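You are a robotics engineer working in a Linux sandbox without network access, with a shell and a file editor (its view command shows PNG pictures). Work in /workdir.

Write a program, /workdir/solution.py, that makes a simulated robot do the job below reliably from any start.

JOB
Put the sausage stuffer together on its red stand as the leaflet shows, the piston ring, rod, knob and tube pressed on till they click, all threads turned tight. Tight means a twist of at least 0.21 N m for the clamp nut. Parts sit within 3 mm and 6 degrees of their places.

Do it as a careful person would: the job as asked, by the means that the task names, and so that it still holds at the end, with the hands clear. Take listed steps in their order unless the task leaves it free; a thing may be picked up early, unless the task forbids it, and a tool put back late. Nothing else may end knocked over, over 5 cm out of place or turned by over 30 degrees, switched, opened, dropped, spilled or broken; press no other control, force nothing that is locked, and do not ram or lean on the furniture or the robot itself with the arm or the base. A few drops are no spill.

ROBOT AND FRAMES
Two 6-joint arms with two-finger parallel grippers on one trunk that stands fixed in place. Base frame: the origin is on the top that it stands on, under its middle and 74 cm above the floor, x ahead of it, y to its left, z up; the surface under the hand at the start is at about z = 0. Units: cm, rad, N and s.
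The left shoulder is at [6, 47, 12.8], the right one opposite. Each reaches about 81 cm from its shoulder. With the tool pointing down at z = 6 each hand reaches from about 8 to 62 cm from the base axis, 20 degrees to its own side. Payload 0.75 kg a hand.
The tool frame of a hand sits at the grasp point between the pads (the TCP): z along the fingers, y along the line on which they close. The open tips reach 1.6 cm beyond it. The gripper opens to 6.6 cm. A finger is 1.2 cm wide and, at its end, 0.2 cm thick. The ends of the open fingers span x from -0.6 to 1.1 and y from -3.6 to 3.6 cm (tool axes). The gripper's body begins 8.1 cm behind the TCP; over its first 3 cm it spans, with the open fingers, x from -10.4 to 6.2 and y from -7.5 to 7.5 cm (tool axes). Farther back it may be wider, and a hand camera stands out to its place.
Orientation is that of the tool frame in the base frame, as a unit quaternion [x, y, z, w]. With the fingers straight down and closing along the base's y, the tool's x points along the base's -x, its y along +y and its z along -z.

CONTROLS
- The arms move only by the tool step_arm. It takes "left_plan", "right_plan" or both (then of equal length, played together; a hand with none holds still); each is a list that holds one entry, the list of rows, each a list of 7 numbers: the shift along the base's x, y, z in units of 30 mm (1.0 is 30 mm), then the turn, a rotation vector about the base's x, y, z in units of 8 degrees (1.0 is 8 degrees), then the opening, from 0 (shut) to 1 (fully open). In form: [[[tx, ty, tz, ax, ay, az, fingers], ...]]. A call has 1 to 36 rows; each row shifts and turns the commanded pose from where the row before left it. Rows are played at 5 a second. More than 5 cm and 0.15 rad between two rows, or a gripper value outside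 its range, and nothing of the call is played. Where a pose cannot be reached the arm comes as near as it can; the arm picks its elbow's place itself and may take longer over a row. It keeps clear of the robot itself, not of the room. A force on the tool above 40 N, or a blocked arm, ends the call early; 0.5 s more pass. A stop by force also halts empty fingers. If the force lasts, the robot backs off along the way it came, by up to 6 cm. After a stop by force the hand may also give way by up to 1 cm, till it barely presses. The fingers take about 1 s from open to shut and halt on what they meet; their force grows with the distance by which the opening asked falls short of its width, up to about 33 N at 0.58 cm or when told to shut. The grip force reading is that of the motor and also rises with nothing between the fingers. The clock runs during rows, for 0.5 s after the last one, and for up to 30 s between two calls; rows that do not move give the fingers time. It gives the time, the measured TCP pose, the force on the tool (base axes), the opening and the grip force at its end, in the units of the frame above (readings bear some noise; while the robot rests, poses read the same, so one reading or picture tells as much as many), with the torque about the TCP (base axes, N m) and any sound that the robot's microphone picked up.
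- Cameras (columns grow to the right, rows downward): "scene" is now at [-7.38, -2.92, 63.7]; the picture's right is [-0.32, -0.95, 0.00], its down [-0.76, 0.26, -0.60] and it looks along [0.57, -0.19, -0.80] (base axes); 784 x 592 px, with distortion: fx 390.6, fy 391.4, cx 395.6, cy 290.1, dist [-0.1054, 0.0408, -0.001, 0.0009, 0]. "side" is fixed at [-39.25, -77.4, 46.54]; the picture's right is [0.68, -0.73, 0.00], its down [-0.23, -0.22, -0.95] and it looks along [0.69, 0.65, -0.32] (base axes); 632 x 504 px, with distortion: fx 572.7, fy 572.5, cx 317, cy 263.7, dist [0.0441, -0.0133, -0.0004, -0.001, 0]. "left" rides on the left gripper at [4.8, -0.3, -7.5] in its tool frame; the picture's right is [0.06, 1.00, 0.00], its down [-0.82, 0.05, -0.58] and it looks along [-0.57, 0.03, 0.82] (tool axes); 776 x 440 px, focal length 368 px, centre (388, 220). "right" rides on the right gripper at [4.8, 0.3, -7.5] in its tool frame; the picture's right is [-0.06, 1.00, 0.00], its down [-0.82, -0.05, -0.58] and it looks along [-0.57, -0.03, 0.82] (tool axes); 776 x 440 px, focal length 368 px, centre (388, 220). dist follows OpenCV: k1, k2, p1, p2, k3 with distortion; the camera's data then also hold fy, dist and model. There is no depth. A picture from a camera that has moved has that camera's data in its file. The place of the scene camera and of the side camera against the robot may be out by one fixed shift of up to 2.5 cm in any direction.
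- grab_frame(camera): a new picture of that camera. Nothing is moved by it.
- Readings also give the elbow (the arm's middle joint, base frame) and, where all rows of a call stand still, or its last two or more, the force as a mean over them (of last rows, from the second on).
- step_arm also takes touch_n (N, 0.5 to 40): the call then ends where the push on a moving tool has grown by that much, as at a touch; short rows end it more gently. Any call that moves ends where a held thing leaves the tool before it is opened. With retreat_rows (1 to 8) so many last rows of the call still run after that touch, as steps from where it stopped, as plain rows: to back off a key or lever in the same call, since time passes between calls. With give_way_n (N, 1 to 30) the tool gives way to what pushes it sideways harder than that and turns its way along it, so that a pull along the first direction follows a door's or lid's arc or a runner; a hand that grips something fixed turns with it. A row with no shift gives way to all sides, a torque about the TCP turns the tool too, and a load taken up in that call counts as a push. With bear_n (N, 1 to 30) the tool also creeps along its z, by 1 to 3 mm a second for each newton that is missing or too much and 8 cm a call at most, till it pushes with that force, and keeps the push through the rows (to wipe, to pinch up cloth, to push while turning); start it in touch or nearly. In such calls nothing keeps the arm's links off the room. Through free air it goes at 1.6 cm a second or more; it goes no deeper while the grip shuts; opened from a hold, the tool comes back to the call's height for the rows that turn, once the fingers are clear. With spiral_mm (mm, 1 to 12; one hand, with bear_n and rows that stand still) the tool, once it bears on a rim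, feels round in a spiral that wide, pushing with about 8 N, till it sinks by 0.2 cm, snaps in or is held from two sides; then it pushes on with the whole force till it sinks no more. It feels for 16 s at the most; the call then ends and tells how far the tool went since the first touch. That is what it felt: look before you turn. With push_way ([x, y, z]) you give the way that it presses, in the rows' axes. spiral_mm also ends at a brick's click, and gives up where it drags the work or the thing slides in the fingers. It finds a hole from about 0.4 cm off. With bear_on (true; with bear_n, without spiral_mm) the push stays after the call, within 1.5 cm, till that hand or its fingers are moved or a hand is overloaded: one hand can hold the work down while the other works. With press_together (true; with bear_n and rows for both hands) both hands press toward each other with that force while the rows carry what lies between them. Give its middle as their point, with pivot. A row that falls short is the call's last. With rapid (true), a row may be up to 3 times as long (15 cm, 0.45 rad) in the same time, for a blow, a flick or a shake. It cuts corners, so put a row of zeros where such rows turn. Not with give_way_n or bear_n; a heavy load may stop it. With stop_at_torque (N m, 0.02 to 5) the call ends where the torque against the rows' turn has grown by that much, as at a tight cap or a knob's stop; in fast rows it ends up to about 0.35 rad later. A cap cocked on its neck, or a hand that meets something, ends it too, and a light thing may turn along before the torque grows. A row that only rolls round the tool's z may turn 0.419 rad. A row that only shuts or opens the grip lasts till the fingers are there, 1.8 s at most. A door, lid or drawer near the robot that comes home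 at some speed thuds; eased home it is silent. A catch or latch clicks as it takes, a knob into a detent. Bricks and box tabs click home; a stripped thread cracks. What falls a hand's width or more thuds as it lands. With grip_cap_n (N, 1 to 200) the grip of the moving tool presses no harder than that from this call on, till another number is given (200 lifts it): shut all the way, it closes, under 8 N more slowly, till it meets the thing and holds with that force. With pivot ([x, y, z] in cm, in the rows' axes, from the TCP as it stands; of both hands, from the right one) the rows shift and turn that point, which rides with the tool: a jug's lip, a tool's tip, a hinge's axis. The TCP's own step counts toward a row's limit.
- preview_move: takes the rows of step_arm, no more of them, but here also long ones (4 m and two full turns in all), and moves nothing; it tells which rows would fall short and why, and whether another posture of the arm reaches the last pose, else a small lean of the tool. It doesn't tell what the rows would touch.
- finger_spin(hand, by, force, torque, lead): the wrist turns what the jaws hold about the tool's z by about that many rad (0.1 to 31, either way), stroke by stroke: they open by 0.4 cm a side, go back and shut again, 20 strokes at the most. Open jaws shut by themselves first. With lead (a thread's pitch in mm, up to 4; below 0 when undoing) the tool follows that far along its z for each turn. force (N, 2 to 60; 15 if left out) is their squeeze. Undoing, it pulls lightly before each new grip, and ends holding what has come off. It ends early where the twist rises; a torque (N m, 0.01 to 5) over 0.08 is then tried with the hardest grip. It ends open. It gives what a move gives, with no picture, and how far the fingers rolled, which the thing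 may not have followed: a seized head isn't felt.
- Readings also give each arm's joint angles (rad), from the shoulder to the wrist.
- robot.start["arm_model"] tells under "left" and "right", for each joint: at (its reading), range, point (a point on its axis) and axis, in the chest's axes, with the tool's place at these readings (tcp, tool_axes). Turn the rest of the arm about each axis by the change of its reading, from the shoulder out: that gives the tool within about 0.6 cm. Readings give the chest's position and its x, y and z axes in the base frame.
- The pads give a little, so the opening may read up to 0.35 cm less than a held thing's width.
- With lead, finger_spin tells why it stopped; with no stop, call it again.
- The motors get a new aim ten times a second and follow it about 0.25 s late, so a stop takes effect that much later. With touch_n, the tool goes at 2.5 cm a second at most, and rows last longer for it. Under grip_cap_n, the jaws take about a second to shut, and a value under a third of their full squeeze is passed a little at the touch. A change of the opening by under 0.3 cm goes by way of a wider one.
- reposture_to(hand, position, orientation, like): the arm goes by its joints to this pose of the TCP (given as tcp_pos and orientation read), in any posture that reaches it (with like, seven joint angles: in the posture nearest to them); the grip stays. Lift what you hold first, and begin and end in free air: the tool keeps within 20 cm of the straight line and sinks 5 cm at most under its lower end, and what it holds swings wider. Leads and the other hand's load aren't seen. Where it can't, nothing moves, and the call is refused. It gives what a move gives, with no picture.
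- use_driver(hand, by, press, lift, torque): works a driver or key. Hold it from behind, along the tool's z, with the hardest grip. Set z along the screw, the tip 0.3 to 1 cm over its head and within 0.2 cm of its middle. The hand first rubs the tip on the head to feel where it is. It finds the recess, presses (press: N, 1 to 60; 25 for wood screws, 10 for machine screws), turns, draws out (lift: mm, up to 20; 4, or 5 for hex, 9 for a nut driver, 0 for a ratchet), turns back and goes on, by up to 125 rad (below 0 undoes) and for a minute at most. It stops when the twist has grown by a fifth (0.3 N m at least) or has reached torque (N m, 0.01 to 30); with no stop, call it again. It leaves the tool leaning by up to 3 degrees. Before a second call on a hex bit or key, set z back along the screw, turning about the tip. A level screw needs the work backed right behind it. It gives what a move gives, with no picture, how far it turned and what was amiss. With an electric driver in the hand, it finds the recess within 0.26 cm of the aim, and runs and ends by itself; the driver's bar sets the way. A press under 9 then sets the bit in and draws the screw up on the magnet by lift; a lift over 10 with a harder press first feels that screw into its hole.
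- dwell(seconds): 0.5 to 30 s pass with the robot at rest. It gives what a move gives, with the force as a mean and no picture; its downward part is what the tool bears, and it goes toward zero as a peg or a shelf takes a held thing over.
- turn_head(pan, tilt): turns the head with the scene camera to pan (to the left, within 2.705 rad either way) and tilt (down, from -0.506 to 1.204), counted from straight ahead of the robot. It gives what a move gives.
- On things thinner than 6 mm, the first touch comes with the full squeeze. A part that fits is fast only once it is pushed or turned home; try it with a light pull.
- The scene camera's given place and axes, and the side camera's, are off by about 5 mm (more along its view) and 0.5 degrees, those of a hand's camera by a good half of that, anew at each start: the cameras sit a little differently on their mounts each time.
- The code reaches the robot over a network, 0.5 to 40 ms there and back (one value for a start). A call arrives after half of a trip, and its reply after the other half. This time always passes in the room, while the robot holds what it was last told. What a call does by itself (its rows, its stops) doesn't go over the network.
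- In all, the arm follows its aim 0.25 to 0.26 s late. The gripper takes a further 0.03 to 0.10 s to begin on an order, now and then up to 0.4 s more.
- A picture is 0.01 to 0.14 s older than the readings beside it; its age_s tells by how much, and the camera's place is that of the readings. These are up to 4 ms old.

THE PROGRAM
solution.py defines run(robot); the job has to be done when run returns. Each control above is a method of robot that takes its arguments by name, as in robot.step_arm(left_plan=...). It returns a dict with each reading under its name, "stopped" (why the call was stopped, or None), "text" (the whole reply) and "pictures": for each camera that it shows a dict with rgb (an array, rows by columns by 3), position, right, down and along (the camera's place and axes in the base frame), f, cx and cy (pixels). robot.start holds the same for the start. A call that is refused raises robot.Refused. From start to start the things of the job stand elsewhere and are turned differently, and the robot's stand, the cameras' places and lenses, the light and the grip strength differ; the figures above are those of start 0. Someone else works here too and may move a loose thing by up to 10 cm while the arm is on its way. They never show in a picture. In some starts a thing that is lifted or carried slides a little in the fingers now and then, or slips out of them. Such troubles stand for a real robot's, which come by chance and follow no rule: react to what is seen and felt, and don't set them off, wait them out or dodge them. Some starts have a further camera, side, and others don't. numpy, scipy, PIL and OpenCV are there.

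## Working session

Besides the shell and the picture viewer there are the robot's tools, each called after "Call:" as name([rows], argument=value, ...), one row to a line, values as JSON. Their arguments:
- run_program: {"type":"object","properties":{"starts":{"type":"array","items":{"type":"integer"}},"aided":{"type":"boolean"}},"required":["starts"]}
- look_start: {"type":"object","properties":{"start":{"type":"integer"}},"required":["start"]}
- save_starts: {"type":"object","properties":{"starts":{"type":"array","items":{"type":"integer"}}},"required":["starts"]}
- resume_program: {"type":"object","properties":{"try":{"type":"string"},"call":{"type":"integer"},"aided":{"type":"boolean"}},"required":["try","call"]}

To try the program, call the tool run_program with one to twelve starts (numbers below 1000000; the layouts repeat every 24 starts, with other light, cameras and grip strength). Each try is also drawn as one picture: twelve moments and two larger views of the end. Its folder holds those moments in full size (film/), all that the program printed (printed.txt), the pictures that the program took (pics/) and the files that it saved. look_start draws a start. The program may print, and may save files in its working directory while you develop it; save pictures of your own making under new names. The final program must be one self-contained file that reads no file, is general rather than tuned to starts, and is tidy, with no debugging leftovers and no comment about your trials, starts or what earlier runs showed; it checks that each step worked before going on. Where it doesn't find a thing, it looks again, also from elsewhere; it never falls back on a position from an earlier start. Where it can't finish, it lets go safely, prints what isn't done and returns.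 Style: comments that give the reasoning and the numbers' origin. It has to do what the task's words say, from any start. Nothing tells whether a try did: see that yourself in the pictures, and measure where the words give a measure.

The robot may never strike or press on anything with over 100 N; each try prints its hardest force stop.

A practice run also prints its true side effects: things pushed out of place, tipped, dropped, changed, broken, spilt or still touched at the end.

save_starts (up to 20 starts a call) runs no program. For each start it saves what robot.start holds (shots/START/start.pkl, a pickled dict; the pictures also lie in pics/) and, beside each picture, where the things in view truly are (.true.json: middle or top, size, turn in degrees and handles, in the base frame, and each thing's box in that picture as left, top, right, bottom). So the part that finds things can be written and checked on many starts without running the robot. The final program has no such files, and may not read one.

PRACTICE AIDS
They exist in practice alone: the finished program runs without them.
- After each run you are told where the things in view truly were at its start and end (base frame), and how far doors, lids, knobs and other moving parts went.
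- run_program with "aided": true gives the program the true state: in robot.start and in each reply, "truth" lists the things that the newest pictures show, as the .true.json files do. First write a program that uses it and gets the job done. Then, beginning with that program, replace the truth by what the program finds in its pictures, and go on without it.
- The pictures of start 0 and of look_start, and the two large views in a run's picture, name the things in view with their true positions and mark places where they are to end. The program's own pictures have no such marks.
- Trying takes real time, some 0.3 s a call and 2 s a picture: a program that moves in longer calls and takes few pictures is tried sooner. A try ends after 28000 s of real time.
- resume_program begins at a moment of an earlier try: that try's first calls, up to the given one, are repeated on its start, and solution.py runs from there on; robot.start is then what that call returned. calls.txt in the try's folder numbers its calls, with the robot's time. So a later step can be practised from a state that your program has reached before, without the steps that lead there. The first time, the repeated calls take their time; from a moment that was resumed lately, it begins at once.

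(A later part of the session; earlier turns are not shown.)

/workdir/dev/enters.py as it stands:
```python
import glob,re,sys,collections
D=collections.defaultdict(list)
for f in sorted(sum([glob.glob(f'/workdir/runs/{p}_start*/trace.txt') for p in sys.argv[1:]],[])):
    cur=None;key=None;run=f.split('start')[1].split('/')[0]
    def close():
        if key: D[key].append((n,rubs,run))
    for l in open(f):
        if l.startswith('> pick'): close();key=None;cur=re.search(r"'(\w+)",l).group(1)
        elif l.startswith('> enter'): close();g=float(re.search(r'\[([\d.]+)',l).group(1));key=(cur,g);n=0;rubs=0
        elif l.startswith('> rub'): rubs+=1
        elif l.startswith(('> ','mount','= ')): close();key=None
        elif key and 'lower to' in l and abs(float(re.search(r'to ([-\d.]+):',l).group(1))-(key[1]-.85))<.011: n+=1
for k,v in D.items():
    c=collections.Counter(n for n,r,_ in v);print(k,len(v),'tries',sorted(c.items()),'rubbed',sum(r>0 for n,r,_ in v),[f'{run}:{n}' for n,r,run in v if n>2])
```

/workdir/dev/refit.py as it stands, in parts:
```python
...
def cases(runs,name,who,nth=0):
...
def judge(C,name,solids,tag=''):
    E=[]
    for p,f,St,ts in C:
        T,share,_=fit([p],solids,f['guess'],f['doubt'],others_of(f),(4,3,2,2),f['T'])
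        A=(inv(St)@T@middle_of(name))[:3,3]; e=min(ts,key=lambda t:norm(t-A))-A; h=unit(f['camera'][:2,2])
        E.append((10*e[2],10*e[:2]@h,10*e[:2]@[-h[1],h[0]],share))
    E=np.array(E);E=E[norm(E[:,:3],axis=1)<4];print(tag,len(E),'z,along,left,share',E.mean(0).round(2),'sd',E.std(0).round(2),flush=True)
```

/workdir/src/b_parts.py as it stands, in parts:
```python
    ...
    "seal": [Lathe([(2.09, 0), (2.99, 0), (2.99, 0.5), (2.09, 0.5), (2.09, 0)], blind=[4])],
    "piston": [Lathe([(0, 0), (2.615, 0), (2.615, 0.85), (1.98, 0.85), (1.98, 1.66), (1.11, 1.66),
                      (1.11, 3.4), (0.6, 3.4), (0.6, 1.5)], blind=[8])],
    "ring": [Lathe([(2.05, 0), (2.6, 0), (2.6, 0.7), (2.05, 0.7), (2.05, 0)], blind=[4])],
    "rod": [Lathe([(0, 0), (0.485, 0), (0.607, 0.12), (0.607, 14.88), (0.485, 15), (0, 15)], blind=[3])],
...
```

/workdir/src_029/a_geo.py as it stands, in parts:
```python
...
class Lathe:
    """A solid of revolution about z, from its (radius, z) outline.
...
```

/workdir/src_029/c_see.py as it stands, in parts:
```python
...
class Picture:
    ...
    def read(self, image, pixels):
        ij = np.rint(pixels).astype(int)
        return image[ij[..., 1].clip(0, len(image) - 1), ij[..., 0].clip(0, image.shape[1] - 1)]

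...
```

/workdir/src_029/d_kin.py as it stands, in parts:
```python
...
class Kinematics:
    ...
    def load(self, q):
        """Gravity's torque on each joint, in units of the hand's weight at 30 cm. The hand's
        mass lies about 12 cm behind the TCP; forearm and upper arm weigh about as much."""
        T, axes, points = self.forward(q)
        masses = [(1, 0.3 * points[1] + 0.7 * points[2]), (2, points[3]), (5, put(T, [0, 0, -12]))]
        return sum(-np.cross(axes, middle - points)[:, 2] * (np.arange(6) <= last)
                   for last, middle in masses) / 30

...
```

Call:
run_program(starts=[156,157,158,159,160,161,162,163,164,165,166,167], aided=true)

```text
start 156: the program ran to its end; ended at 648 s after 448 calls; force stops 0; side effects: none; picture: runs/030_start156/film.png
truly, at the start (base frame, cm): base seal middle [22.2, -45.1, 2.0], turned 82.0 degrees; stuffer barrel middle [30.6, -5.9, 6.3], turned -138.0 degrees; piston middle [21.0, -15.3, 1.7], turned 167.0 degrees; yoke bar middle [15.3, -28.2, 0.6], turned -130.0 degrees; guide bush middle [37.5, 4.7, 1.0], turned 18.0 degrees; piston ring middle [31.4, -46.3, 2.1], turned 82.0 degrees; push rod middle [38.9, -47.4, 8.3], turned 82.0 degrees; clamp nut middle [29.7, -35.9, 0.8], turned -87.0 degrees; clamp nut middle [27.1, -13.7, 0.8], turned 0.0 degrees; palm knob middle [19.5, -1.7, 1.7], turned -166.0 degrees; stuffing tube middle [42.0, -33.2, 1.2], turned -82.0 degrees; walnut base middle [32.4, 41.7, 5.7], turned -90.0 degrees; leaflet middle [62.3, 41.7, 13.3], turned -90.0 degrees; parts rest middle [29.9, -46.1, 1.9], turned -8.0 degrees; candle cup middle [45.4, 34.2, 1.6], turned 90.0 degrees; candle middle [36.9, 67.0, 4.4], turned 90.0 degrees
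truly, at the end (base frame, cm): base seal middle [36.0, -20.7, 4.9], turned 134.0 degrees; stuffer barrel middle [35.9, -20.7, 11.3], turned -120.0 degrees; piston middle [35.8, -20.7, 6.8], turned 147.0 degrees; yoke bar middle [35.9, -20.7, 18.2], turned -90.0 degrees; guide bush middle [35.8, -20.7, 18.7], turned -2.0 degrees; piston ring middle [35.8, -20.7, 6.4], turned 103.0 degrees; push rod middle [35.8, -20.7, 14.4], turned 128.0 degrees; clamp nut middle [35.9, -15.4, 19.6], turned -146.0 degrees; clamp nut middle [35.9, -26.2, 19.6], turned -68.0 degrees; palm knob middle [35.8, -20.7, 22.4], turned 157.0 degrees; stuffing tube middle [25.6, -20.8, 3.0], turned -90.0 degrees; walnut base middle [32.4, 41.7, 5.7], turned -90.0 degrees; leaflet middle [62.3, 41.7, 13.3], turned -90.0 degrees; parts rest middle [29.7, -46.1, 1.9], turned -8.0 degrees; candle cup middle [45.4, 34.2, 1.6], turned 90.0 degrees; candle middle [36.9, 67.0, 4.4], turned 90.0 degrees
The stuffer is together.

start 157: the program ran to its end; ended at 700 s after 493 calls; force stops 0; side effects: none; picture: runs/030_start157/film.png
truly, at the start (base frame, cm): base seal middle [30.0, -41.3, 2.0], turned 75.0 degrees; stuffer barrel middle [35.5, -1.2, 6.3], turned 171.0 degrees; piston middle [21.4, 3.9, 1.7], turned -23.0 degrees; yoke bar middle [26.9, -29.6, 0.6], turned 178.0 degrees; guide bush middle [47.0, -10.7, 1.0], turned 115.0 degrees; piston ring middle [39.0, -43.7, 2.1], turned 75.0 degrees; push rod middle [46.3, -45.6, 8.3], turned 75.0 degrees; clamp nut middle [15.9, -19.7, 0.8], turned -180.0 degrees; clamp nut middle [24.3, -7.8, 0.8], turned 22.0 degrees; palm knob middle [26.2, -21.8, 1.7], turned 12.0 degrees; stuffing tube middle [41.0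, -27.8, 1.2], turned -41.0 degrees; walnut base middle [32.4, 46.7, 5.7], turned -90.0 degrees; candle cup middle [45.4, 39.2, 1.6], turned 90.0 degrees; leaflet middle [62.3, 46.7, 13.3], turned -90.0 degrees; parts rest middle [37.6, -43.3, 1.9], turned -15.0 degrees; candle middle [36.9, 72.0, 4.4], turned 90.0 degrees
truly, at the end (base frame, cm): base seal middle [35.9, -15.7, 4.9], turned 112.0 degrees; stuffer barrel middle [35.9, -15.7, 11.3], turned 113.0 degrees; piston middle [35.8, -15.7, 6.8], turned -42.0 degrees; yoke bar middle [35.9, -15.8, 18.2], turned -90.0 degrees; guide bush middle [35.9, -15.7, 18.7], turned 45.0 degrees; piston ring middle [35.8, -15.7, 6.4], turned 102.0 degrees; push rod middle [35.9, -15.7, 14.4], turned 129.0 degrees; clamp nut middle [35.9, -21.2, 19.6], turned -176.0 degrees; clamp nut middle [35.9, -10.4, 19.6], turned -55.0 degrees; palm knob middle [35.9, -15.7, 22.4], turned -106.0 degrees; stuffing tube middle [25.6, -15.8, 3.0], turned -90.0 degrees; walnut base middle [32.4, 46.7, 5.7], turned -90.0 degrees; candle cup middle [45.4, 39.2, 1.6], turned 90.0 degrees; leaflet middle [62.3, 46.7, 13.3], turned -90.0 degrees; parts rest middle [37.6, -43.3, 1.9], turned -15.0 degrees; candle middle [36.9, 72.0, 4.4], turned 90.0 degrees
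The stuffer is together.

start 158: the program ran to its end; ended at 797 s after 574 calls; force stops 0; side effects: none; picture: runs/030_start158/film.png
truly, at the start (base frame, cm): base seal middle [23.8, -47.8, 2.0], turned 95.0 degrees; stuffer barrel middle [40.1, 0.9, 6.3], turned 73.0 degrees; piston middle [24.6, 1.3, 1.7], turned 35.0 degrees; yoke bar middle [40.9, -12.6, 0.6], turned 64.0 degrees; guide bush middle [7.4, -11.6, 1.0], turned 111.0 degrees; piston ring middle [33.1, -47.0, 2.1], turned 95.0 degrees; push rod middle [40.5, -46.3, 8.3], turned 95.0 degrees; clamp nut middle [28.0, -7.2, 0.8], turned 89.0 degrees; clamp nut middle [22.1, -22.3, 0.8], turned 71.0 degrees; palm knob middle [10.4, -18.0, 1.7], turned -157.0 degrees; stuffing tube middle [39.0, -28.1, 1.2], turned -51.0 degrees; leaflet middle [57.3, 41.7, 13.3], turned -90.0 degrees; walnut base middle [27.4, 41.7, 5.7], turned -90.0 degrees; candle cup middle [40.4, 34.2, 1.6], turned 90.0 degrees; parts rest middle [31.6, -47.1, 1.9], turned 5.0 degrees; candle middle [38.9, 67.0, 4.4], turned 90.0 degrees
truly, at the end (base frame, cm): base seal middle [30.9, -20.7, 4.9], turned 158.0 degrees; stuffer barrel middle [30.9, -20.8, 11.3], turned 80.0 degrees; piston middle [30.9, -20.8, 6.8], turned 22.0 degrees; yoke bar middle [30.8, -20.8, 18.2], turned 90.0 degrees; guide bush middle [30.9, -20.8, 18.7], turned 67.0 degrees; piston ring middle [30.9, -20.8, 6.4], turned -180.0 degrees; push rod middle [30.9, -20.8, 14.4], turned 148.0 degrees; clamp nut middle [30.9, -15.4, 19.6], turned -13.0 degrees; clamp nut middle [30.9, -26.2, 19.6], turned -46.0 degrees; palm knob middle [30.9, -20.7, 22.4], turned 174.0 degrees; stuffing tube middle [20.6, -20.8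, 3.0], turned -90.0 degrees; leaflet middle [57.3, 41.7, 13.3], turned -90.0 degrees; walnut base middle [27.4, 41.7, 5.7], turned -90.0 degrees; candle cup middle [40.4, 34.2, 1.6], turned 90.0 degrees; parts rest middle [31.5, -47.2, 1.9], turned 5.0 degrees; candle middle [38.9, 67.0, 4.4], turned 90.0 degrees
mount tube: the tube needs another grip
The stuffer is together.

start 159: the program ran to its end; ended at 720 s after 506 calls; force stops 0; side effects: none; picture: runs/030_start159/film.png
truly, at the start (base frame, cm): base seal middle [22.0, -44.2, 2.0], turned 99.0 degrees; stuffer barrel middle [23.1, -1.8, 6.3], turned -16.0 degrees; piston middle [33.7, -2.1, 1.7], turned -12.0 degrees; yoke bar middle [23.6, -31.3, 0.6], turned 1.0 degrees; guide bush middle [19.9, -10.1, 1.0], turned -91.0 degrees; piston ring middle [31.2, -42.7, 2.1], turned 99.0 degrees; push rod middle [38.6, -41.6, 8.3], turned 99.0 degrees; clamp nut middle [40.5, -10.4, 0.8], turned -82.0 degrees; clamp nut middle [42.0, -22.7, 0.8], turned -171.0 degrees; palm knob middle [14.0, -23.2, 1.7], turned 97.0 degrees; stuffing tube middle [37.5, -33.4, 1.2], turned -89.0 degrees; walnut base middle [27.4, 46.7, 5.7], turned -90.0 degrees; candle cup middle [40.4, 39.2, 1.6], turned 90.0 degrees; leaflet middle [57.3, 46.7, 13.3], turned -90.0 degrees; parts rest middle [29.7, -43.0, 1.9], turned 9.0 degrees; candle middle [31.9, 72.0, 4.4], turned 90.0 degrees
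truly, at the end (base frame, cm): base seal middle [31.0, -15.7, 4.8], turned 140.0 degrees; stuffer barrel middle [30.9, -15.8, 11.3], turned -28.0 degrees; piston middle [30.9, -15.8, 6.8], turned -4.0 degrees; yoke bar middle [30.9, -15.7, 18.2], turned 90.0 degrees; guide bush middle [30.9, -15.8, 18.7], turned -83.0 degrees; piston ring middle [30.9, -15.8, 6.4], turned 106.0 degrees; push rod middle [30.9, -15.8, 14.4], turned 136.0 degrees; clamp nut middle [30.9, -21.2, 19.6], turned -54.0 degrees; clamp nut middle [30.9, -10.4, 19.6], turned 143.0 degrees; palm knob middle [30.9, -15.8, 22.4], turned 76.0 degrees; stuffing tube middle [20.6, -15.8, 3.0], turned -90.0 degrees; walnut base middle [27.4, 46.7, 5.7], turned -90.0 degrees; candle cup middle [40.4, 39.2, 1.6], turned 90.0 degrees; leaflet middle [57.3, 46.7, 13.3], turned -90.0 degrees; parts rest middle [29.8, -42.9, 1.9], turned 9.0 degrees; candle middle [31.9, 72.0, 4.4], turned 90.0 degrees
The stuffer is together.

start 160: the program ran to its end; ended at 711 s after 498 calls; force stops 0; side effects: none; picture: runs/030_start160/film.png
truly, at the start (base frame, cm): base seal middle [26.4, -43.7, 2.0], turned 84.0 degrees; stuffer barrel middle [46.6, -19.2, 6.3], turned -84.0 degrees; piston middle [16.9, -3.0, 1.7], turned -92.0 degrees; yoke bar middle [21.1, -28.9, 0.6], turned -102.0 degrees; guide bush middle [46.0, 4.7, 1.0], turned 133.0 degrees; piston ring middle [35.7, -44.6, 2.1], turned 84.0 degrees; push rod middle [43.2, -45.3, 8.3], turned 84.0 degrees; clamp nut middle [31.5, -33.4, 0.8], turned 84.0 degrees; clamp nut middle [23.7, -15.5, 0.8], turned -80.0 degrees; palm knob middle [41.4, -2.2, 1.7], turned -27.0 degrees; stuffing tube middle [44.6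, -33.3, 1.2], turned -69.0 degrees; walnut base middle [32.4, 41.7, 5.7], turned -90.0 degrees; parts rest middle [34.2, -44.5, 1.9], turned -6.0 degrees; leaflet middle [62.3, 41.7, 13.3], turned -90.0 degrees; candle cup middle [45.4, 34.2, 1.6], turned 90.0 degrees; candle middle [36.9, 67.0, 4.4], turned 90.0 degrees
truly, at the end (base frame, cm): base seal middle [35.9, -20.8, 4.9], turned 124.0 degrees; stuffer barrel middle [35.9, -20.8, 11.3], turned -63.0 degrees; piston middle [35.8, -20.7, 6.8], turned -110.0 degrees; yoke bar middle [35.9, -20.8, 18.2], turned -90.0 degrees; guide bush middle [35.8, -20.8, 18.7], turned 129.0 degrees; piston ring middle [35.8, -20.7, 6.4], turned 108.0 degrees; push rod middle [35.8, -20.7, 14.4], turned 137.0 degrees; clamp nut middle [35.9, -15.4, 19.6], turned 31.0 degrees; clamp nut middle [35.9, -26.2, 19.6], turned -67.0 degrees; palm knob middle [35.8, -20.7, 22.4], turned -32.0 degrees; stuffing tube middle [25.6, -20.8, 3.0], turned -90.0 degrees; walnut base middle [32.4, 41.7, 5.7], turned -90.0 degrees; parts rest middle [34.1, -44.5, 1.9], turned -6.0 degrees; leaflet middle [62.3, 41.7, 13.3], turned -90.0 degrees; candle cup middle [45.4, 34.2, 1.6], turned 90.0 degrees; candle middle [36.9, 67.0, 4.4], turned 90.0 degrees
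The stuffer is together.

start 161: the program ran to its end; ended at 626 s after 423 calls; force stops 0; side effects: none; picture: runs/030_start161/film.png
truly, at the start (base frame, cm): base seal middle [23.4, -40.6, 2.0], turned 73.0 degrees; stuffer barrel middle [20.6, 3.2, 6.3], turned 48.0 degrees; piston middle [9.4, -14.9, 1.7], turned 39.0 degrees; yoke bar middle [10.3, -25.6, 0.6], turned -155.0 degrees; guide bush middle [41.5, 0.5, 1.0], turned 75.0 degrees; piston ring middle [32.3, -43.2, 2.1], turned 73.0 degrees; push rod middle [39.5, -45.4, 8.3], turned 73.0 degrees; clamp nut middle [29.9, -4.5, 0.8], turned 65.0 degrees; clamp nut middle [43.7, -11.9, 0.8], turned 100.0 degrees; palm knob middle [19.9, -14.5, 1.7], turned 64.0 degrees; stuffing tube middle [40.3, -25.6, 1.2], turned -35.0 degrees; leaflet middle [57.3, 46.7, 13.3], turned -90.0 degrees; candle cup middle [40.4, 39.2, 1.6], turned 90.0 degrees; parts rest middle [30.9, -42.8, 1.9], turned -17.0 degrees; walnut base middle [27.4, 46.7, 5.7], turned -90.0 degrees; candle middle [38.9, 72.0, 4.4], turned 90.0 degrees
truly, at the end (base frame, cm): base seal middle [30.9, -15.7, 4.9], turned 113.0 degrees; stuffer barrel middle [30.9, -15.8, 11.3], turned 40.0 degrees; piston middle [30.8, -15.8, 6.8], turned 8.0 degrees; yoke bar middle [30.9, -15.7, 18.2], turned -90.0 degrees; guide bush middle [30.8, -15.8, 18.7], turned 51.0 degrees; piston ring middle [30.8, -15.8, 6.4], turned 100.0 degrees; push rod middle [30.8, -15.8, 14.4], turned 126.0 degrees; clamp nut middle [30.9, -21.2, 19.6], turned 131.0 degrees; clamp nut middle [30.9, -10.4, 19.6], turned 36.0 degrees; palm knob middle [30.8, -15.8, 22.4], turned -20.0 degrees; stuffing tube middle [20.6, -15.8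, 3.0], turned -90.0 degrees; leaflet middle [57.3, 46.7, 13.3], turned -90.0 degrees; candle cup middle [40.4, 39.2, 1.6], turned 90.0 degrees; parts rest middle [30.9, -42.8, 1.9], turned -17.0 degrees; walnut base middle [27.4, 46.7, 5.7], turned -90.0 degrees; candle middle [38.9, 72.0, 4.4], turned 90.0 degrees
mount nut 1: the nut 1 has been moved
The stuffer is together.

start 162: the program ran to its end; ended at 717 s after 502 calls; force stops 0; side effects: none; picture: runs/030_start162/film.png
truly, at the start (base frame, cm): base seal middle [23.7, -45.2, 2.0], turned 103.0 degrees; stuffer barrel middle [40.0, -19.9, 6.3], turned -6.0 degrees; piston middle [17.8, 8.5, 1.7], turned 36.0 degrees; yoke bar middle [14.2, -29.2, 0.6], turned -137.0 degrees; guide bush middle [31.1, -2.6, 1.0], turned -169.0 degrees; piston ring middle [32.7, -43.0, 2.1], turned 103.0 degrees; push rod middle [40.0, -41.2, 8.3], turned 103.0 degrees; clamp nut middle [13.2, -13.4, 0.8], turned 11.0 degrees; clamp nut middle [20.9, 1.1, 0.8], turned -6.0 degrees; palm knob middle [33.6, 9.4, 1.7], turned -134.0 degrees; stuffing tube middle [34.1, -32.7, 1.2], turned -90.0 degrees; walnut base middle [27.4, 46.7, 5.7], turned -90.0 degrees; candle cup middle [40.4, 39.2, 1.6], turned 90.0 degrees; parts rest middle [31.3, -43.3, 1.9], turned 13.0 degrees; leaflet middle [57.3, 46.7, 13.3], turned -90.0 degrees; candle middle [31.9, 72.0, 4.4], turned 90.0 degrees
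truly, at the end (base frame, cm): base seal middle [30.9, -15.8, 4.9], turned 157.0 degrees; stuffer barrel middle [30.9, -15.8, 11.3], turned 2.0 degrees; piston middle [30.9, -15.7, 6.8], turned 14.0 degrees; yoke bar middle [30.9, -15.7, 18.2], turned -90.0 degrees; guide bush middle [30.9, -15.7, 18.7], turned -171.0 degrees; piston ring middle [30.9, -15.7, 6.4], turned -172.0 degrees; push rod middle [30.9, -15.7, 14.4], turned 153.0 degrees; clamp nut middle [30.9, -21.2, 19.6], turned 3.0 degrees; clamp nut middle [30.9, -10.4, 19.6], turned -96.0 degrees; palm knob middle [30.9, -15.7, 22.4], turned -132.0 degrees; stuffing tube middle [20.6, -15.8, 3.0], turned -90.0 degrees; walnut base middle [27.4, 46.7, 5.7], turned -90.0 degrees; candle cup middle [40.4, 39.2, 1.6], turned 90.0 degrees; parts rest middle [31.3, -43.4, 1.9], turned 13.0 degrees; leaflet middle [57.3, 46.7, 13.3], turned -90.0 degrees; candle middle [31.9, 72.0, 4.4], turned 90.0 degrees
The stuffer is together.

start 163: the program ran to its end; ended at 700 s after 482 calls; force stops 0; side effects: none; picture: runs/030_start163/film.png
truly, at the start (base frame, cm): base seal middle [24.6, -41.7, 2.0], turned 99.0 degrees; stuffer barrel middle [27.0, 1.0, 6.3], turned -2.0 degrees; piston middle [11.8, -2.1, 1.7], turned 72.0 degrees; yoke bar middle [9.6, -25.2, 0.6], turned -10.0 degrees; guide bush middle [17.5, -12.0, 1.0], turned -3.0 degrees; piston ring middle [33.8, -40.3, 2.1], turned 99.0 degrees; push rod middle [41.2, -39.1, 8.3], turned 99.0 degrees; clamp nut middle [26.6, -6.2, 0.8], turned 157.0 degrees; clamp nut middle [15.0, 8.6, 0.8], turned 73.0 degrees; palm knob middle [36.3, -4.7, 1.7], turned -112.0 degrees; stuffing tube middle [35.1, -29.0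, 1.2], turned -95.0 degrees; leaflet middle [57.3, 46.7, 13.3], turned -90.0 degrees; candle cup middle [40.4, 39.2, 1.6], turned 90.0 degrees; parts rest middle [32.3, -40.5, 1.9], turned 9.0 degrees; walnut base middle [27.4, 46.7, 5.7], turned -90.0 degrees; candle middle [38.9, 72.0, 4.4], turned 90.0 degrees
truly, at the end (base frame, cm): base seal middle [30.9, -15.8, 4.9], turned 137.0 degrees; stuffer barrel middle [30.8, -15.8, 11.3], turned -10.0 degrees; piston middle [30.8, -15.7, 6.8], turned -8.0 degrees; yoke bar middle [30.9, -15.8, 18.2], turned -90.0 degrees; guide bush middle [30.8, -15.8, 18.7], turned -22.0 degrees; piston ring middle [30.8, -15.7, 6.4], turned 108.0 degrees; push rod middle [30.8, -15.7, 14.4], turned 138.0 degrees; clamp nut middle [30.9, -10.4, 19.6], turned 89.0 degrees; clamp nut middle [30.9, -21.2, 19.6], turned 87.0 degrees; palm knob middle [30.8, -15.7, 22.4], turned -151.0 degrees; stuffing tube middle [20.6, -15.8, 3.0], turned -90.0 degrees; leaflet middle [57.3, 46.7, 13.3], turned -90.0 degrees; candle cup middle [40.4, 39.2, 1.6], turned 90.0 degrees; parts rest middle [32.3, -40.5, 1.9], turned 9.0 degrees; walnut base middle [27.4, 46.7, 5.7], turned -90.0 degrees; candle middle [38.9, 72.0, 4.4], turned 90.0 degrees
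The stuffer is together.

start 164: the program ran to its end; ended at 689 s after 485 calls; force stops 0; side effects: none; picture: runs/030_start164/film.png
truly, at the start (base frame, cm): base seal middle [24.9, -39.1, 2.0], turned 81.0 degrees; stuffer barrel middle [39.9, 6.5, 6.3], turned 97.0 degrees; piston middle [11.6, 8.0, 1.7], turned 76.0 degrees; yoke bar middle [14.9, -10.7, 0.6], turned 93.0 degrees; guide bush middle [27.2, 3.2, 1.0], turned 2.0 degrees; piston ring middle [34.1, -40.5, 2.1], turned 81.0 degrees; push rod middle [41.5, -41.7, 8.3], turned 81.0 degrees; clamp nut middle [34.8, -3.4, 0.8], turned 155.0 degrees; clamp nut middle [37.3, -31.8, 0.8], turned -92.0 degrees; palm knob middle [42.5, -8.5, 1.7], turned -113.0 degrees; stuffing tube middle [27.6, -26.3, 1.2], turned -100.0 degrees; leaflet middle [57.3, 46.7, 13.3], turned -90.0 degrees; candle cup middle [40.4, 39.2, 1.6], turned 90.0 degrees; walnut base middle [27.4, 46.7, 5.7], turned -90.0 degrees; parts rest middle [32.6, -40.3, 1.9], turned -9.0 degrees; candle middle [38.9, 72.0, 4.4], turned 90.0 degrees
truly, at the end (base frame, cm): base seal middle [30.9, -15.7, 4.9], turned 108.0 degrees; stuffer barrel middle [30.9, -15.8, 11.3], turned 102.0 degrees; piston middle [30.9, -15.8, 6.8], turned 43.0 degrees; yoke bar middle [30.9, -15.7, 18.2], turned 90.0 degrees; guide bush middle [30.9, -15.8, 18.7], turned -18.0 degrees; piston ring middle [30.9, -15.8, 6.4], turned 105.0 degrees; push rod middle [30.9, -15.8, 14.4], turned 120.0 degrees; clamp nut middle [30.9, -10.4, 19.6], turned -146.0 degrees; clamp nut middle [30.9, -21.2, 19.6], turned -29.0 degrees; palm knob middle [30.9, -15.8, 22.4], turned -107.0 degrees; stuffing tube middle [20.6, -15.8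, 3.0], turned -90.0 degrees; leaflet middle [57.3, 46.7, 13.3], turned -90.0 degrees; candle cup middle [40.4, 39.2, 1.6], turned 90.0 degrees; walnut base middle [27.4, 46.7, 5.7], turned -90.0 degrees; parts rest middle [32.6, -40.3, 1.9], turned -9.0 degrees; candle middle [38.9, 72.0, 4.4], turned 90.0 degrees
The stuffer is together.

start 165: the program ran to its end; ended at 663 s after 463 calls; force stops 0; side effects: none; picture: runs/030_start165/film.png
truly, at the start (base frame, cm): base seal middle [21.5, -38.9, 2.0], turned 89.0 degrees; stuffer barrel middle [14.5, 3.9, 6.3], turned -65.0 degrees; piston middle [30.2, 6.1, 1.7], turned 18.0 degrees; yoke bar middle [14.0, -9.1, 0.6], turned 155.0 degrees; guide bush middle [41.5, -17.5, 1.0], turned 105.0 degrees; piston ring middle [30.8, -39.0, 2.1], turned 89.0 degrees; push rod middle [38.3, -39.1, 8.3], turned 89.0 degrees; clamp nut middle [31.6, -3.4, 0.8], turned 147.0 degrees; clamp nut middle [10.4, -18.4, 0.8], turned -173.0 degrees; palm knob middle [22.0, -21.8, 1.7], turned 48.0 degrees; stuffing tube middle [38.0, -25.8, 1.2], turned -53.0 degrees; walnut base middle [27.4, 46.7, 5.7], turned -90.0 degrees; candle cup middle [40.4, 39.2, 1.6], turned 90.0 degrees; parts rest middle [29.3, -39.0, 1.9], turned -1.0 degrees; leaflet middle [57.3, 46.7, 13.3], turned -90.0 degrees; candle middle [31.9, 72.0, 4.4], turned 90.0 degrees
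truly, at the end (base frame, cm): base seal middle [30.8, -15.7, 4.9], turned 110.0 degrees; stuffer barrel middle [30.8, -15.7, 11.3], turned -75.0 degrees; piston middle [30.8, -15.7, 6.8], turned 12.0 degrees; yoke bar middle [30.9, -15.7, 18.2], turned 90.0 degrees; guide bush middle [30.8, -15.7, 18.7], turned -159.0 degrees; piston ring middle [30.8, -15.7, 6.4], turned 114.0 degrees; push rod middle [30.8, -15.7, 14.4], turned 129.0 degrees; clamp nut middle [30.9, -21.2, 19.6], turned 169.0 degrees; clamp nut middle [30.9, -10.4, 19.6], turned 77.0 degrees; palm knob middle [30.8, -15.7, 22.4], turned -124.0 degrees; stuffing tube middle [20.6, -15.8, 3.0], turned -90.0 degrees; walnut base middle [27.4, 46.7, 5.7], turned -90.0 degrees; candle cup middle [40.4, 39.2, 1.6], turned 90.0 degrees; parts rest middle [29.2, -39.0, 1.9], turned -1.0 degrees; leaflet middle [57.3, 46.7, 13.3], turned -90.0 degrees; candle middle [31.9, 72.0, 4.4], turned 90.0 degrees
The stuffer is together.

start 166: the program ran to its end; ended at 689 s after 475 calls; force stops 0; side effects: none; picture: runs/030_start166/film.png
truly, at the start (base frame, cm): base seal middle [23.5, -40.6, 2.0], turned 93.0 degrees; stuffer barrel middle [21.1, -8.2, 6.3], turned -101.0 degrees; piston middle [20.3, -18.8, 1.7], turned -36.0 degrees; yoke bar middle [19.4, -29.5, 0.6], turned 5.0 degrees; guide bush middle [36.6, -3.2, 1.0], turned -156.0 degrees; piston ring middle [32.8, -40.1, 2.1], turned 93.0 degrees; push rod middle [40.2, -39.6, 8.3], turned 93.0 degrees; clamp nut middle [32.9, 10.4, 0.8], turned 32.0 degrees; clamp nut middle [43.5, -4.0, 0.8], turned 125.0 degrees; palm knob middle [22.9, 2.7, 1.7], turned 50.0 degrees; stuffing tube middle [34.5,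 -26.0, 1.2], turned -70.0 degrees; walnut base middle [27.4, 46.7, 5.7], turned -90.0 degrees; parts rest middle [31.3, -40.1, 1.9], turned 3.0 degrees; candle cup middle [40.4, 39.2, 1.6], turned 90.0 degrees; leaflet middle [57.3, 46.7, 13.3], turned -90.0 degrees; candle middle [31.9, 72.0, 4.4], turned 90.0 degrees
truly, at the end (base frame, cm): base seal middle [30.9, -15.8, 4.9], turned 132.0 degrees; stuffer barrel middle [30.9, -15.8, 11.3], turned -97.0 degrees; piston middle [30.8, -15.8, 6.8], turned -46.0 degrees; yoke bar middle [30.8, -15.7, 18.2], turned 90.0 degrees; guide bush middle [30.8, -15.7, 18.7], turned -123.0 degrees; piston ring middle [30.8, -15.8, 6.4], turned 100.0 degrees; push rod middle [30.8, -15.8, 14.4], turned 127.0 degrees; clamp nut middle [30.9, -10.4, 19.6], turned -61.0 degrees; clamp nut middle [30.9, -21.2, 19.6], turned 147.0 degrees; palm knob middle [30.8, -15.7, 22.4], turned 24.0 degrees; stuffing tube middle [20.6, -15.8, 3.0], turned -90.0 degrees; walnut base middle [27.4, 46.7, 5.7], turned -90.0 degrees; parts rest middle [31.2, -40.1, 1.9], turned 3.0 degrees; candle cup middle [40.4, 39.2, 1.6], turned 90.0 degrees; leaflet middle [57.3, 46.7, 13.3], turned -90.0 degrees; candle middle [31.9, 72.0, 4.4], turned 90.0 degrees
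The stuffer is together.

start 167: the program ran to its end; ended at 695 s after 486 calls; force stops 0; side effects: none; picture: runs/030_start167/film.png
truly, at the start (base frame, cm): base seal middle [25.7, -39.9, 2.0], turned 85.0 degrees; stuffer barrel middle [17.0, -1.5, 6.3], turned 149.0 degrees; piston middle [27.5, -5.1, 1.7], turned -69.0 degrees; yoke bar middle [19.6, -19.5, 0.6], turned -8.0 degrees; guide bush middle [43.7, -18.5, 1.0], turned -109.0 degrees; piston ring middle [34.9, -40.7, 2.1], turned 85.0 degrees; push rod middle [42.4, -41.4, 8.3], turned 85.0 degrees; clamp nut middle [23.5, -29.1, 0.8], turned 94.0 degrees; clamp nut middle [34.8, 6.2, 0.8], turned 156.0 degrees; palm knob middle [42.1, 1.7, 1.7], turned -170.0 degrees; stuffing tube middle [43.0, -28.1, 1.2], turned -31.0 degrees; walnut base middle [32.4, 46.7, 5.7], turned -90.0 degrees; parts rest middle [33.4, -40.6, 1.9], turned -5.0 degrees; candle cup middle [45.4, 39.2, 1.6], turned 90.0 degrees; leaflet middle [62.3, 46.7, 13.3], turned -90.0 degrees; candle middle [36.9, 72.0, 4.4], turned 90.0 degrees
truly, at the end (base frame, cm): base seal middle [35.9, -15.8, 4.9], turned 126.0 degrees; stuffer barrel middle [35.8, -15.8, 11.3], turned 141.0 degrees; piston middle [35.8, -15.7, 6.8], turned -41.0 degrees; yoke bar middle [35.9, -15.8, 18.2], turned 89.0 degrees; guide bush middle [35.9, -15.8, 18.7], turned -78.0 degrees; piston ring middle [35.8, -15.7, 6.4], turned 107.0 degrees; push rod middle [35.8, -15.7, 14.4], turned 123.0 degrees; clamp nut middle [35.9, -10.4, 19.6], turned 26.0 degrees; clamp nut middle [35.9, -21.2, 19.6], turned 166.0 degrees; palm knob middle [35.8, -15.7, 22.4], turned -139.0 degrees; stuffing tube middle [25.6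, -15.8, 3.0], turned -90.0 degrees; walnut base middle [32.4, 46.7, 5.7], turned -90.0 degrees; parts rest middle [33.3, -40.6, 1.9], turned -5.0 degrees; candle cup middle [45.4, 39.2, 1.6], turned 90.0 degrees; leaflet middle [62.3, 46.7, 13.3], turned -90.0 degrees; candle middle [36.9, 72.0, 4.4], turned 90.0 degrees
The stuffer is together.
```

```bash
cd /workdir && python dev/enters.py 030 && python dev/bias2.py 030 | cut -c1-150 && python dev/bias.py 030 | grep -v float64
```

```text
('ring', 0.76) 12 tries [(1, 12)] rubbed 0 []
('rod', 1.55) 12 tries [(1, 12)] rubbed 0 []
('barrel', 1.6) 12 tries [(1, 11), (2, 1)] rubbed 0 []
('yoke', 3.16) 12 tries [(1, 12)] rubbed 0 []
('yoke', 1.2) 12 tries [(1, 12)] rubbed 0 []
('bush', 4.2) 12 tries [(1, 12)] rubbed 0 []
('bush', 1.14) 12 tries [(1, 12)] rubbed 0 []
('nut', 1.96) 24 tries [(1, 24)] rubbed 5 []
('knob', 1.17) 12 tries [(1, 12)] rubbed 0 []
('tube', 1.2) 12 tries [(1, 12)] rubbed 1 []
seal bring firm seal             12 err xyz,along,left [ 0.04 -0.08  0.59 -0.04 -0.08] sd [0.31 0.33 0.41 0.33 0.32] at [-0.29  0.21] [0.69 0.53]
seal let_go check seal           12 err xyz,along,left [ 0.04 -0.26  0.88 -0.17 -0.19] sd [0.35 0.37 0.33 0.38 0.34] at [-0.21  0.14] [0.34 0.45]
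piston bring firm piston         12 err xyz,along,left [-0.1  -0.04 -0.66 -0.1   0.06] sd [0.28 0.34 1.69 0.38 0.21] at [ 0.6  -0.24] [0.88 0.73]
piston let_go check piston       12 err xyz,along,left [ 0.1   0.13 -0.29  0.16 -0.  ] sd [0.35 0.3  0.4  0.32 0.33] at [-0.52 -0.49] [0.63 0.19]
ring enter0.76 firm ring         12 err xyz,along,left [-0.   -0.35  0.24 -0.27 -0.22] sd [0.23 0.32 0.41 0.36 0.18] at [-0.08 -0.85] [0.91 0.91]
ring enter0.76 check piston      12 err xyz,along,left [ 0.08  0.11 -0.23  0.14  0.  ] sd [0.35 0.29 0.39 0.31 0.33] at [-0.5  -0.48] [0.63 0.19]
ring let_go check ring           12 err xyz,along,left [-0.09 -0.16  0.74 -0.18 -0.03] sd [0.31 0.22 0.1  0.34 0.18] at [-0.49 -0.21] [0.74 0.38]
ring let_go check piston         12 err xyz,along,left [ 0.09  0.02 -0.47  0.07 -0.06] sd [0.32 0.22 0.43 0.35 0.17] at [-0.67 -0.38] [0.81 0.36]
rod enter1.55 firm rod           12 err xyz,along,left [ 0.01 -0.1   0.15 -0.08 -0.08] sd [0.31 0.37 0.32 0.33 0.35] at [-0.76  0.15] [0.88 0.63]
rod enter1.55 check piston       12 err xyz,along,left [ 0.17  0.05 -1.17  0.16 -0.09] sd [0.34 0.22 0.66 0.38 0.16] at [-0.76 -0.42] [0.81 0.36]
rod let_go check rod             12 err xyz,along,left [-0.16 -0.04  0.07 -0.14  0.09] sd [0.28 0.25 0.23 0.26 0.27] at [-0.59 -0.41] [0.79 0.59]
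rod let_go check piston          12 err xyz,along,left [ 0.21  0.19 -1.56  0.28 -0.03] sd [0.24 0.27 0.77 0.29 0.22] at [-0.96 -0.64] [0.82 0.6 ]
barrel bring firm barrel         12 err xyz,along,left [ 0.26  0.44 -0.61  0.52 -0.06] sd [0.91 0.57 0.35 0.45 0.97] at [0.24 0.03] [0.94 0.91]
barrel enter1.6 firm barrel      12 err xyz,along,left [ 0.1   0.22 -0.9   0.22  0.01] sd [0.41 0.36 0.46 0.43 0.35] at [-0.76 -0.34] [0.72 0.72]
barrel let_go check barrel       12 err xyz,along,left [ 0.29  0.25 -0.16  0.37 -0.15] sd [0.36 0.43 0.25 0.37 0.41] at [-0.29 -0.45] [0.36 0.38]
yoke bring firm yoke             12 err xyz,along,left [ 0.51 -0.01 -0.03  0.02 -0.51] sd [0.9  0.46 1.77 0.43 0.92] at [-0.26  0.56] [1.18 0.83]
yoke enter3.16 firm yoke         12 err xyz,along,left [ 0.09  0.15  0.76  0.15 -0.08] sd [0.38 0.32 0.4  0.32 0.38] at [ 0.41 -0.18] [0.98 0.57]
yoke enter1.2 firm yoke          12 err xyz,along,left [-0.04  0.01  0.51  0.01  0.04] sd [0.37 0.34 0.37 0.33 0.38] at [-0.04  0.13] [0.47 0.41]
yoke let_go check yoke           12 err xyz,along,left [ 0.16 -0.05  0.32 -0.04 -0.16] sd [0.24 0.26 0.33 0.26 0.24] at [ 0.01 -0.15] [0.4  0.57]
yoke let_go check rod            12 err xyz,along,left [-0.05 -0.16 -0.23 -0.17  0.04] sd [0.26 0.34 0.1  0.34 0.27] at [-0.12  0.21] [0.5  0.42]
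bush enter4.2 firm bush          12 err xyz,along,left [-0.05  0.04  0.05 -0.04  0.07] sd [0.32 0.52 0.32 0.46 0.4 ] at [0.22 0.18] [1.15 1.64]
bush enter1.14 firm bush         12 err xyz,along,left [ 0.01  0.08 -0.1   0.06  0.04] sd [0.31 0.3  0.4  0.3  0.31] at [0.07 0.05] [0.9  0.66]
bush let_go check bush           12 err xyz,along,left [ 0.24  0.15 -0.47  0.25 -0.05] sd [0.41 0.33 0.26 0.36 0.4 ] at [-0.07 -0.18] [0.58 0.68]
bush let_go check rod            12 err xyz,along,left [-0.07  0.02 -0.62 -0.06  0.08] sd [0.27 0.46 0.22 0.43 0.31] at [-0.1   0.03] [0.5  0.47]
nut let_go check nut             12 err xyz,along,left [ 0.46 -0.09 -0.98  0.3  -0.34] sd [0.23 0.34 0.22 0.35 0.25] at [ -0.46 -54.11] [0.23 0.34]
nut enter1.96 firm nut           12 err xyz,along,left [-0.01 -0.07  0.25 -0.07 -0.03] sd [0.6  0.6  0.96 0.69 0.49] at [  0.01 -45.47] [ 0.88 29.84]
nut sight_nut check bush         12 err xyz,along,left [ 0.34 -0.08 -0.84  0.04 -0.12] sd [0.31 0.41 0.42 0.56 0.24] at [-0.84  0.3 ] [0.3  0.56]
knob enter1.17 firm knob         12 err xyz,along,left [ 0.09 -0.04 -0.35  0.   -0.07] sd [0.41 0.52 0.33 0.47 0.47] at [-1.25  0.51] [1.34 1.06]
knob let_go check knob           12 err xyz,along,left [ 0.33 -0.08  0.32  0.17 -0.28] sd [0.25 0.43 0.3  0.37 0.35] at [-0.92  0.63] [0.47 0.47]
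tube enter1.2 firm tube          11 err xyz,along,left [-0.93 -0.59  0.19 -0.76 -0.81] sd [1.18 0.8  0.62 1.18 0.79] at [-136.25   -0.06] [1.34 0.74]
tube let_go check tube           12 err xyz,along,left [-0.34 -0.3   0.23 -0.3  -0.42] sd [0.58 0.28 0.49 0.57 0.19] at [-102.66    0.1 ] [0.58 0.28]
('ring', 0.76, 'piston') 12 12 mean xyz,along,left [-0.1  -0.47  0.53 -0.43 -0.22] sd [0.4  0.47 0.74 0.49 0.38] heading [49.87 50.54 51.91]
('rod', 1.55, 'piston') 12 12 mean xyz,along,left [-0.08 -0.12  0.62 -0.15 -0.02] sd [0.47 0.42 0.31 0.48 0.4 ] heading [44.98 48.07 49.98]
('bush', 4.2, 'rod') 12 12 mean xyz,along,left [-0.    0.2   0.3   0.13  0.15] sd [0.33 0.64 0.36 0.54 0.47] heading [39.   45.16 50.4 ]
('knob', 1.17, 'rod') 12 12 mean xyz,along,left [ 0.65 -0.48  0.27  0.14 -0.8 ] sd [0.78 0.43 0.45 0.59 0.67] heading [38.58 45.65 50.42]
('barrel', 1.6, 'piston') 12 12 mean xyz,along,left [-0.18  0.06  0.36 -0.05  0.18] sd [0.42 0.48 0.7  0.39 0.5 ] heading [60.34 63.31 64.15]
('bush', 1.14, 'yoke') 12 12 mean xyz,along,left [-0.14  0.13 -0.43 -0.02  0.19] sd [0.38 0.36 0.38 0.37 0.38] heading [39.29 45.44 50.03]
```

View /workdir/runs/030_start164/film.png

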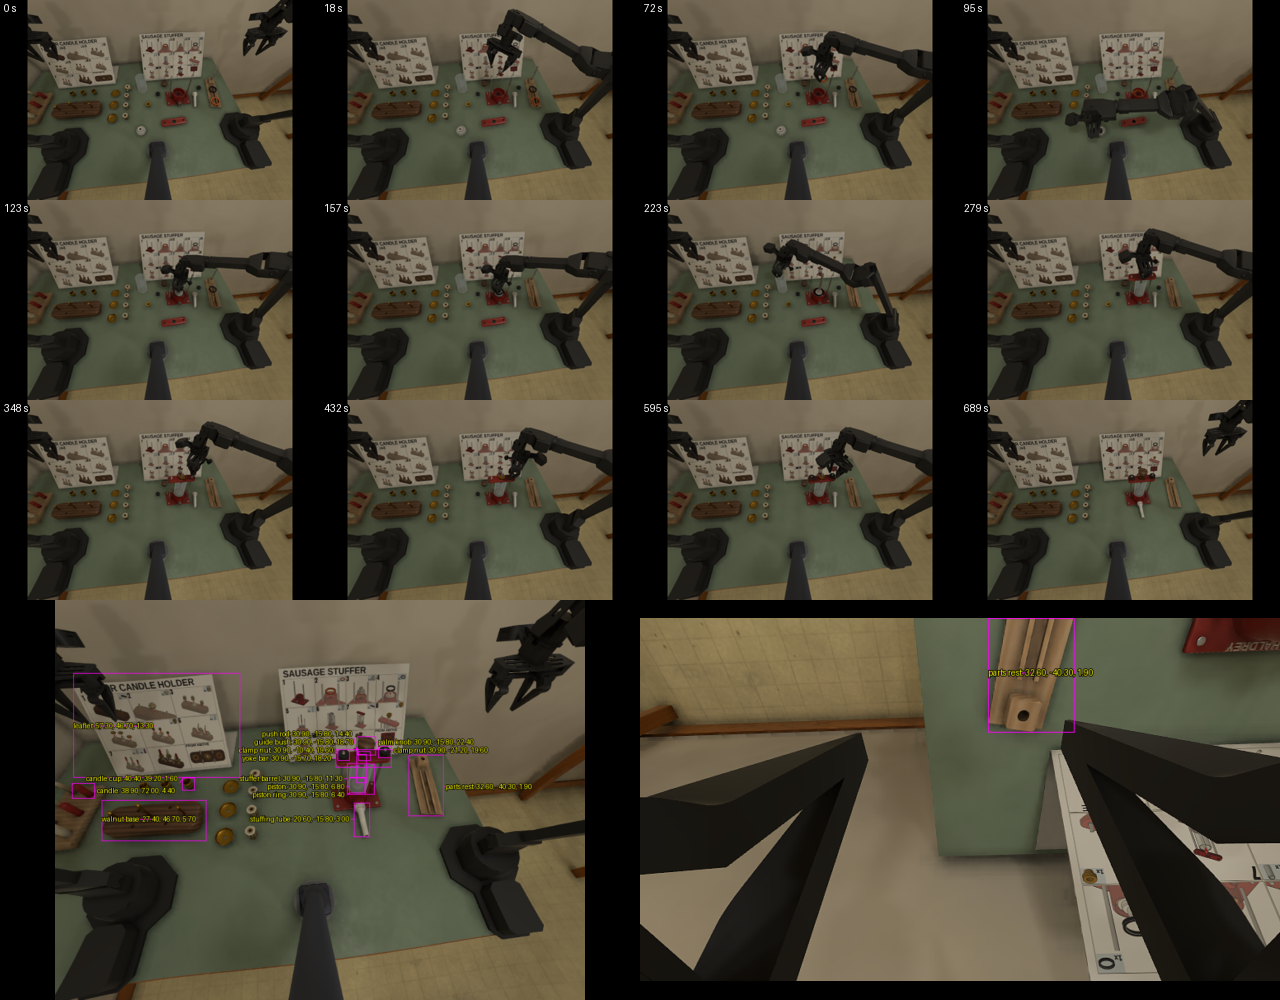

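```bash
cd /workdir && cat > /tmp/t3.py <<'EOF'
exec(open('/workdir/dev/refit.py').read())
ring=lambda a,b,h=.7:[Lathe([(a,0),(b,0),(b,h),(a,h),(a,0)],blind=[4])]
piston=lambda a,b:[Lathe([(0,0),(a,0),(a,.85),(b,.85),(b,1.66),(1.11,1.66),(1.11,3.4),(.6,3.4),(.6,1.5)],blind=[8])]
for name,keys,vs in [('ring',[('firm',0)],[(2.05,2.585),(2.05,2.592),(2.05,2.6)]),
   ('piston',[('check',0),('check',1)],[(2.61,2),(2.615,1.99),(2.615,1.98)])]:
  for who,nth in keys:
    C=cases(['024','025','026','029','030'],name,who,nth)
    for v in vs: judge(C,name,globals()[name](*v),(name,who,nth,v))
    del C
EOF
python /tmp/t3.py
```

```text
('ring', 'firm', 0, (2.05, 2.585)) 51 z,along,left,share [-0.45  0.09 -0.11  0.74] sd [0.5  0.34 0.28 0.07]
('ring', 'firm', 0, (2.05, 2.592)) 52 z,along,left,share [-0.31  0.   -0.11  0.72] sd [0.7  0.35 0.27 0.1 ]
('ring', 'firm', 0, (2.05, 2.6)) 52 z,along,left,share [-0.08 -0.11 -0.11  0.71] sd [0.72 0.35 0.27 0.1 ]
('piston', 'check', 0, (2.61, 2)) 54 z,along,left,share [-0.08 -0.07 -0.06  0.85] sd [0.32 0.34 0.28 0.03]
('piston', 'check', 0, (2.615, 1.99)) 54 z,along,left,share [-0.1  -0.04 -0.06  0.85] sd [0.33 0.34 0.28 0.03]
('piston', 'check', 0, (2.615, 1.98)) 54 z,along,left,share [-0.27  0.04 -0.06  0.85] sd [0.33 0.33 0.28 0.03]
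('piston', 'check', 1, (2.61, 2)) 52 z,along,left,share [ 0.14 -0.03 -0.09  0.87] sd [0.45 0.36 0.31 0.05]
('piston', 'check', 1, (2.615, 1.99)) 52 z,along,left,share [-0.05  0.02 -0.09  0.87] sd [0.36 0.35 0.31 0.05]
('piston', 'check', 1, (2.615, 1.98)) 52 z,along,left,share [-0.28  0.09 -0.09  0.86] sd [0.35 0.35 0.31 0.05]
```

```bash
cd /workdir && sed -i 's/(1.98, 0.85), (1.98, 1.66)/(1.99, 0.85), (1.99, 1.66)/; s/(2.6, 0), (2.6, 0.7)/(2.592, 0), (2.592, 0.7)/' src/b_parts.py && python - <<'EOF'
import pickle,cv2,numpy as np
L=pickle.load(open('runs/030_start164/log.pkl','rb'))['log']
P=[e for e in L if e['name']=='grab_frame'][:14]
ims=[cv2.imdecode(list(e['pics'].values())[0]['rgb'],1)[...,::-1] for e in P]
print([ (e['n'],list(e['pics'])) for e in P])
im=ims[0]; print(im.shape)
cv2.imwrite('v/a.png',cv2.resize((255*(im[20:260,330:640]/255.)**.7).astype(np.uint8),None,fx=4,fy=4,interpolation=cv2.INTER_CUBIC))
EOF
ls v | head -30; ls pics | head
```

```text
[(1, ['scene']), (3, ['right']), (5, ['right']), (7, ['right']), (9, ['right']), (11, ['right']), (13, ['right']), (15, ['right']), (17, ['right']), (19, ['right']), (21, ['right']), (23, ['right']), (25, ['right']), (27, ['right'])]
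(592, 784, 3)
a.png
b.png
c22.png
c6.png
c9.png
p22.png
p6.png
p9.png
```

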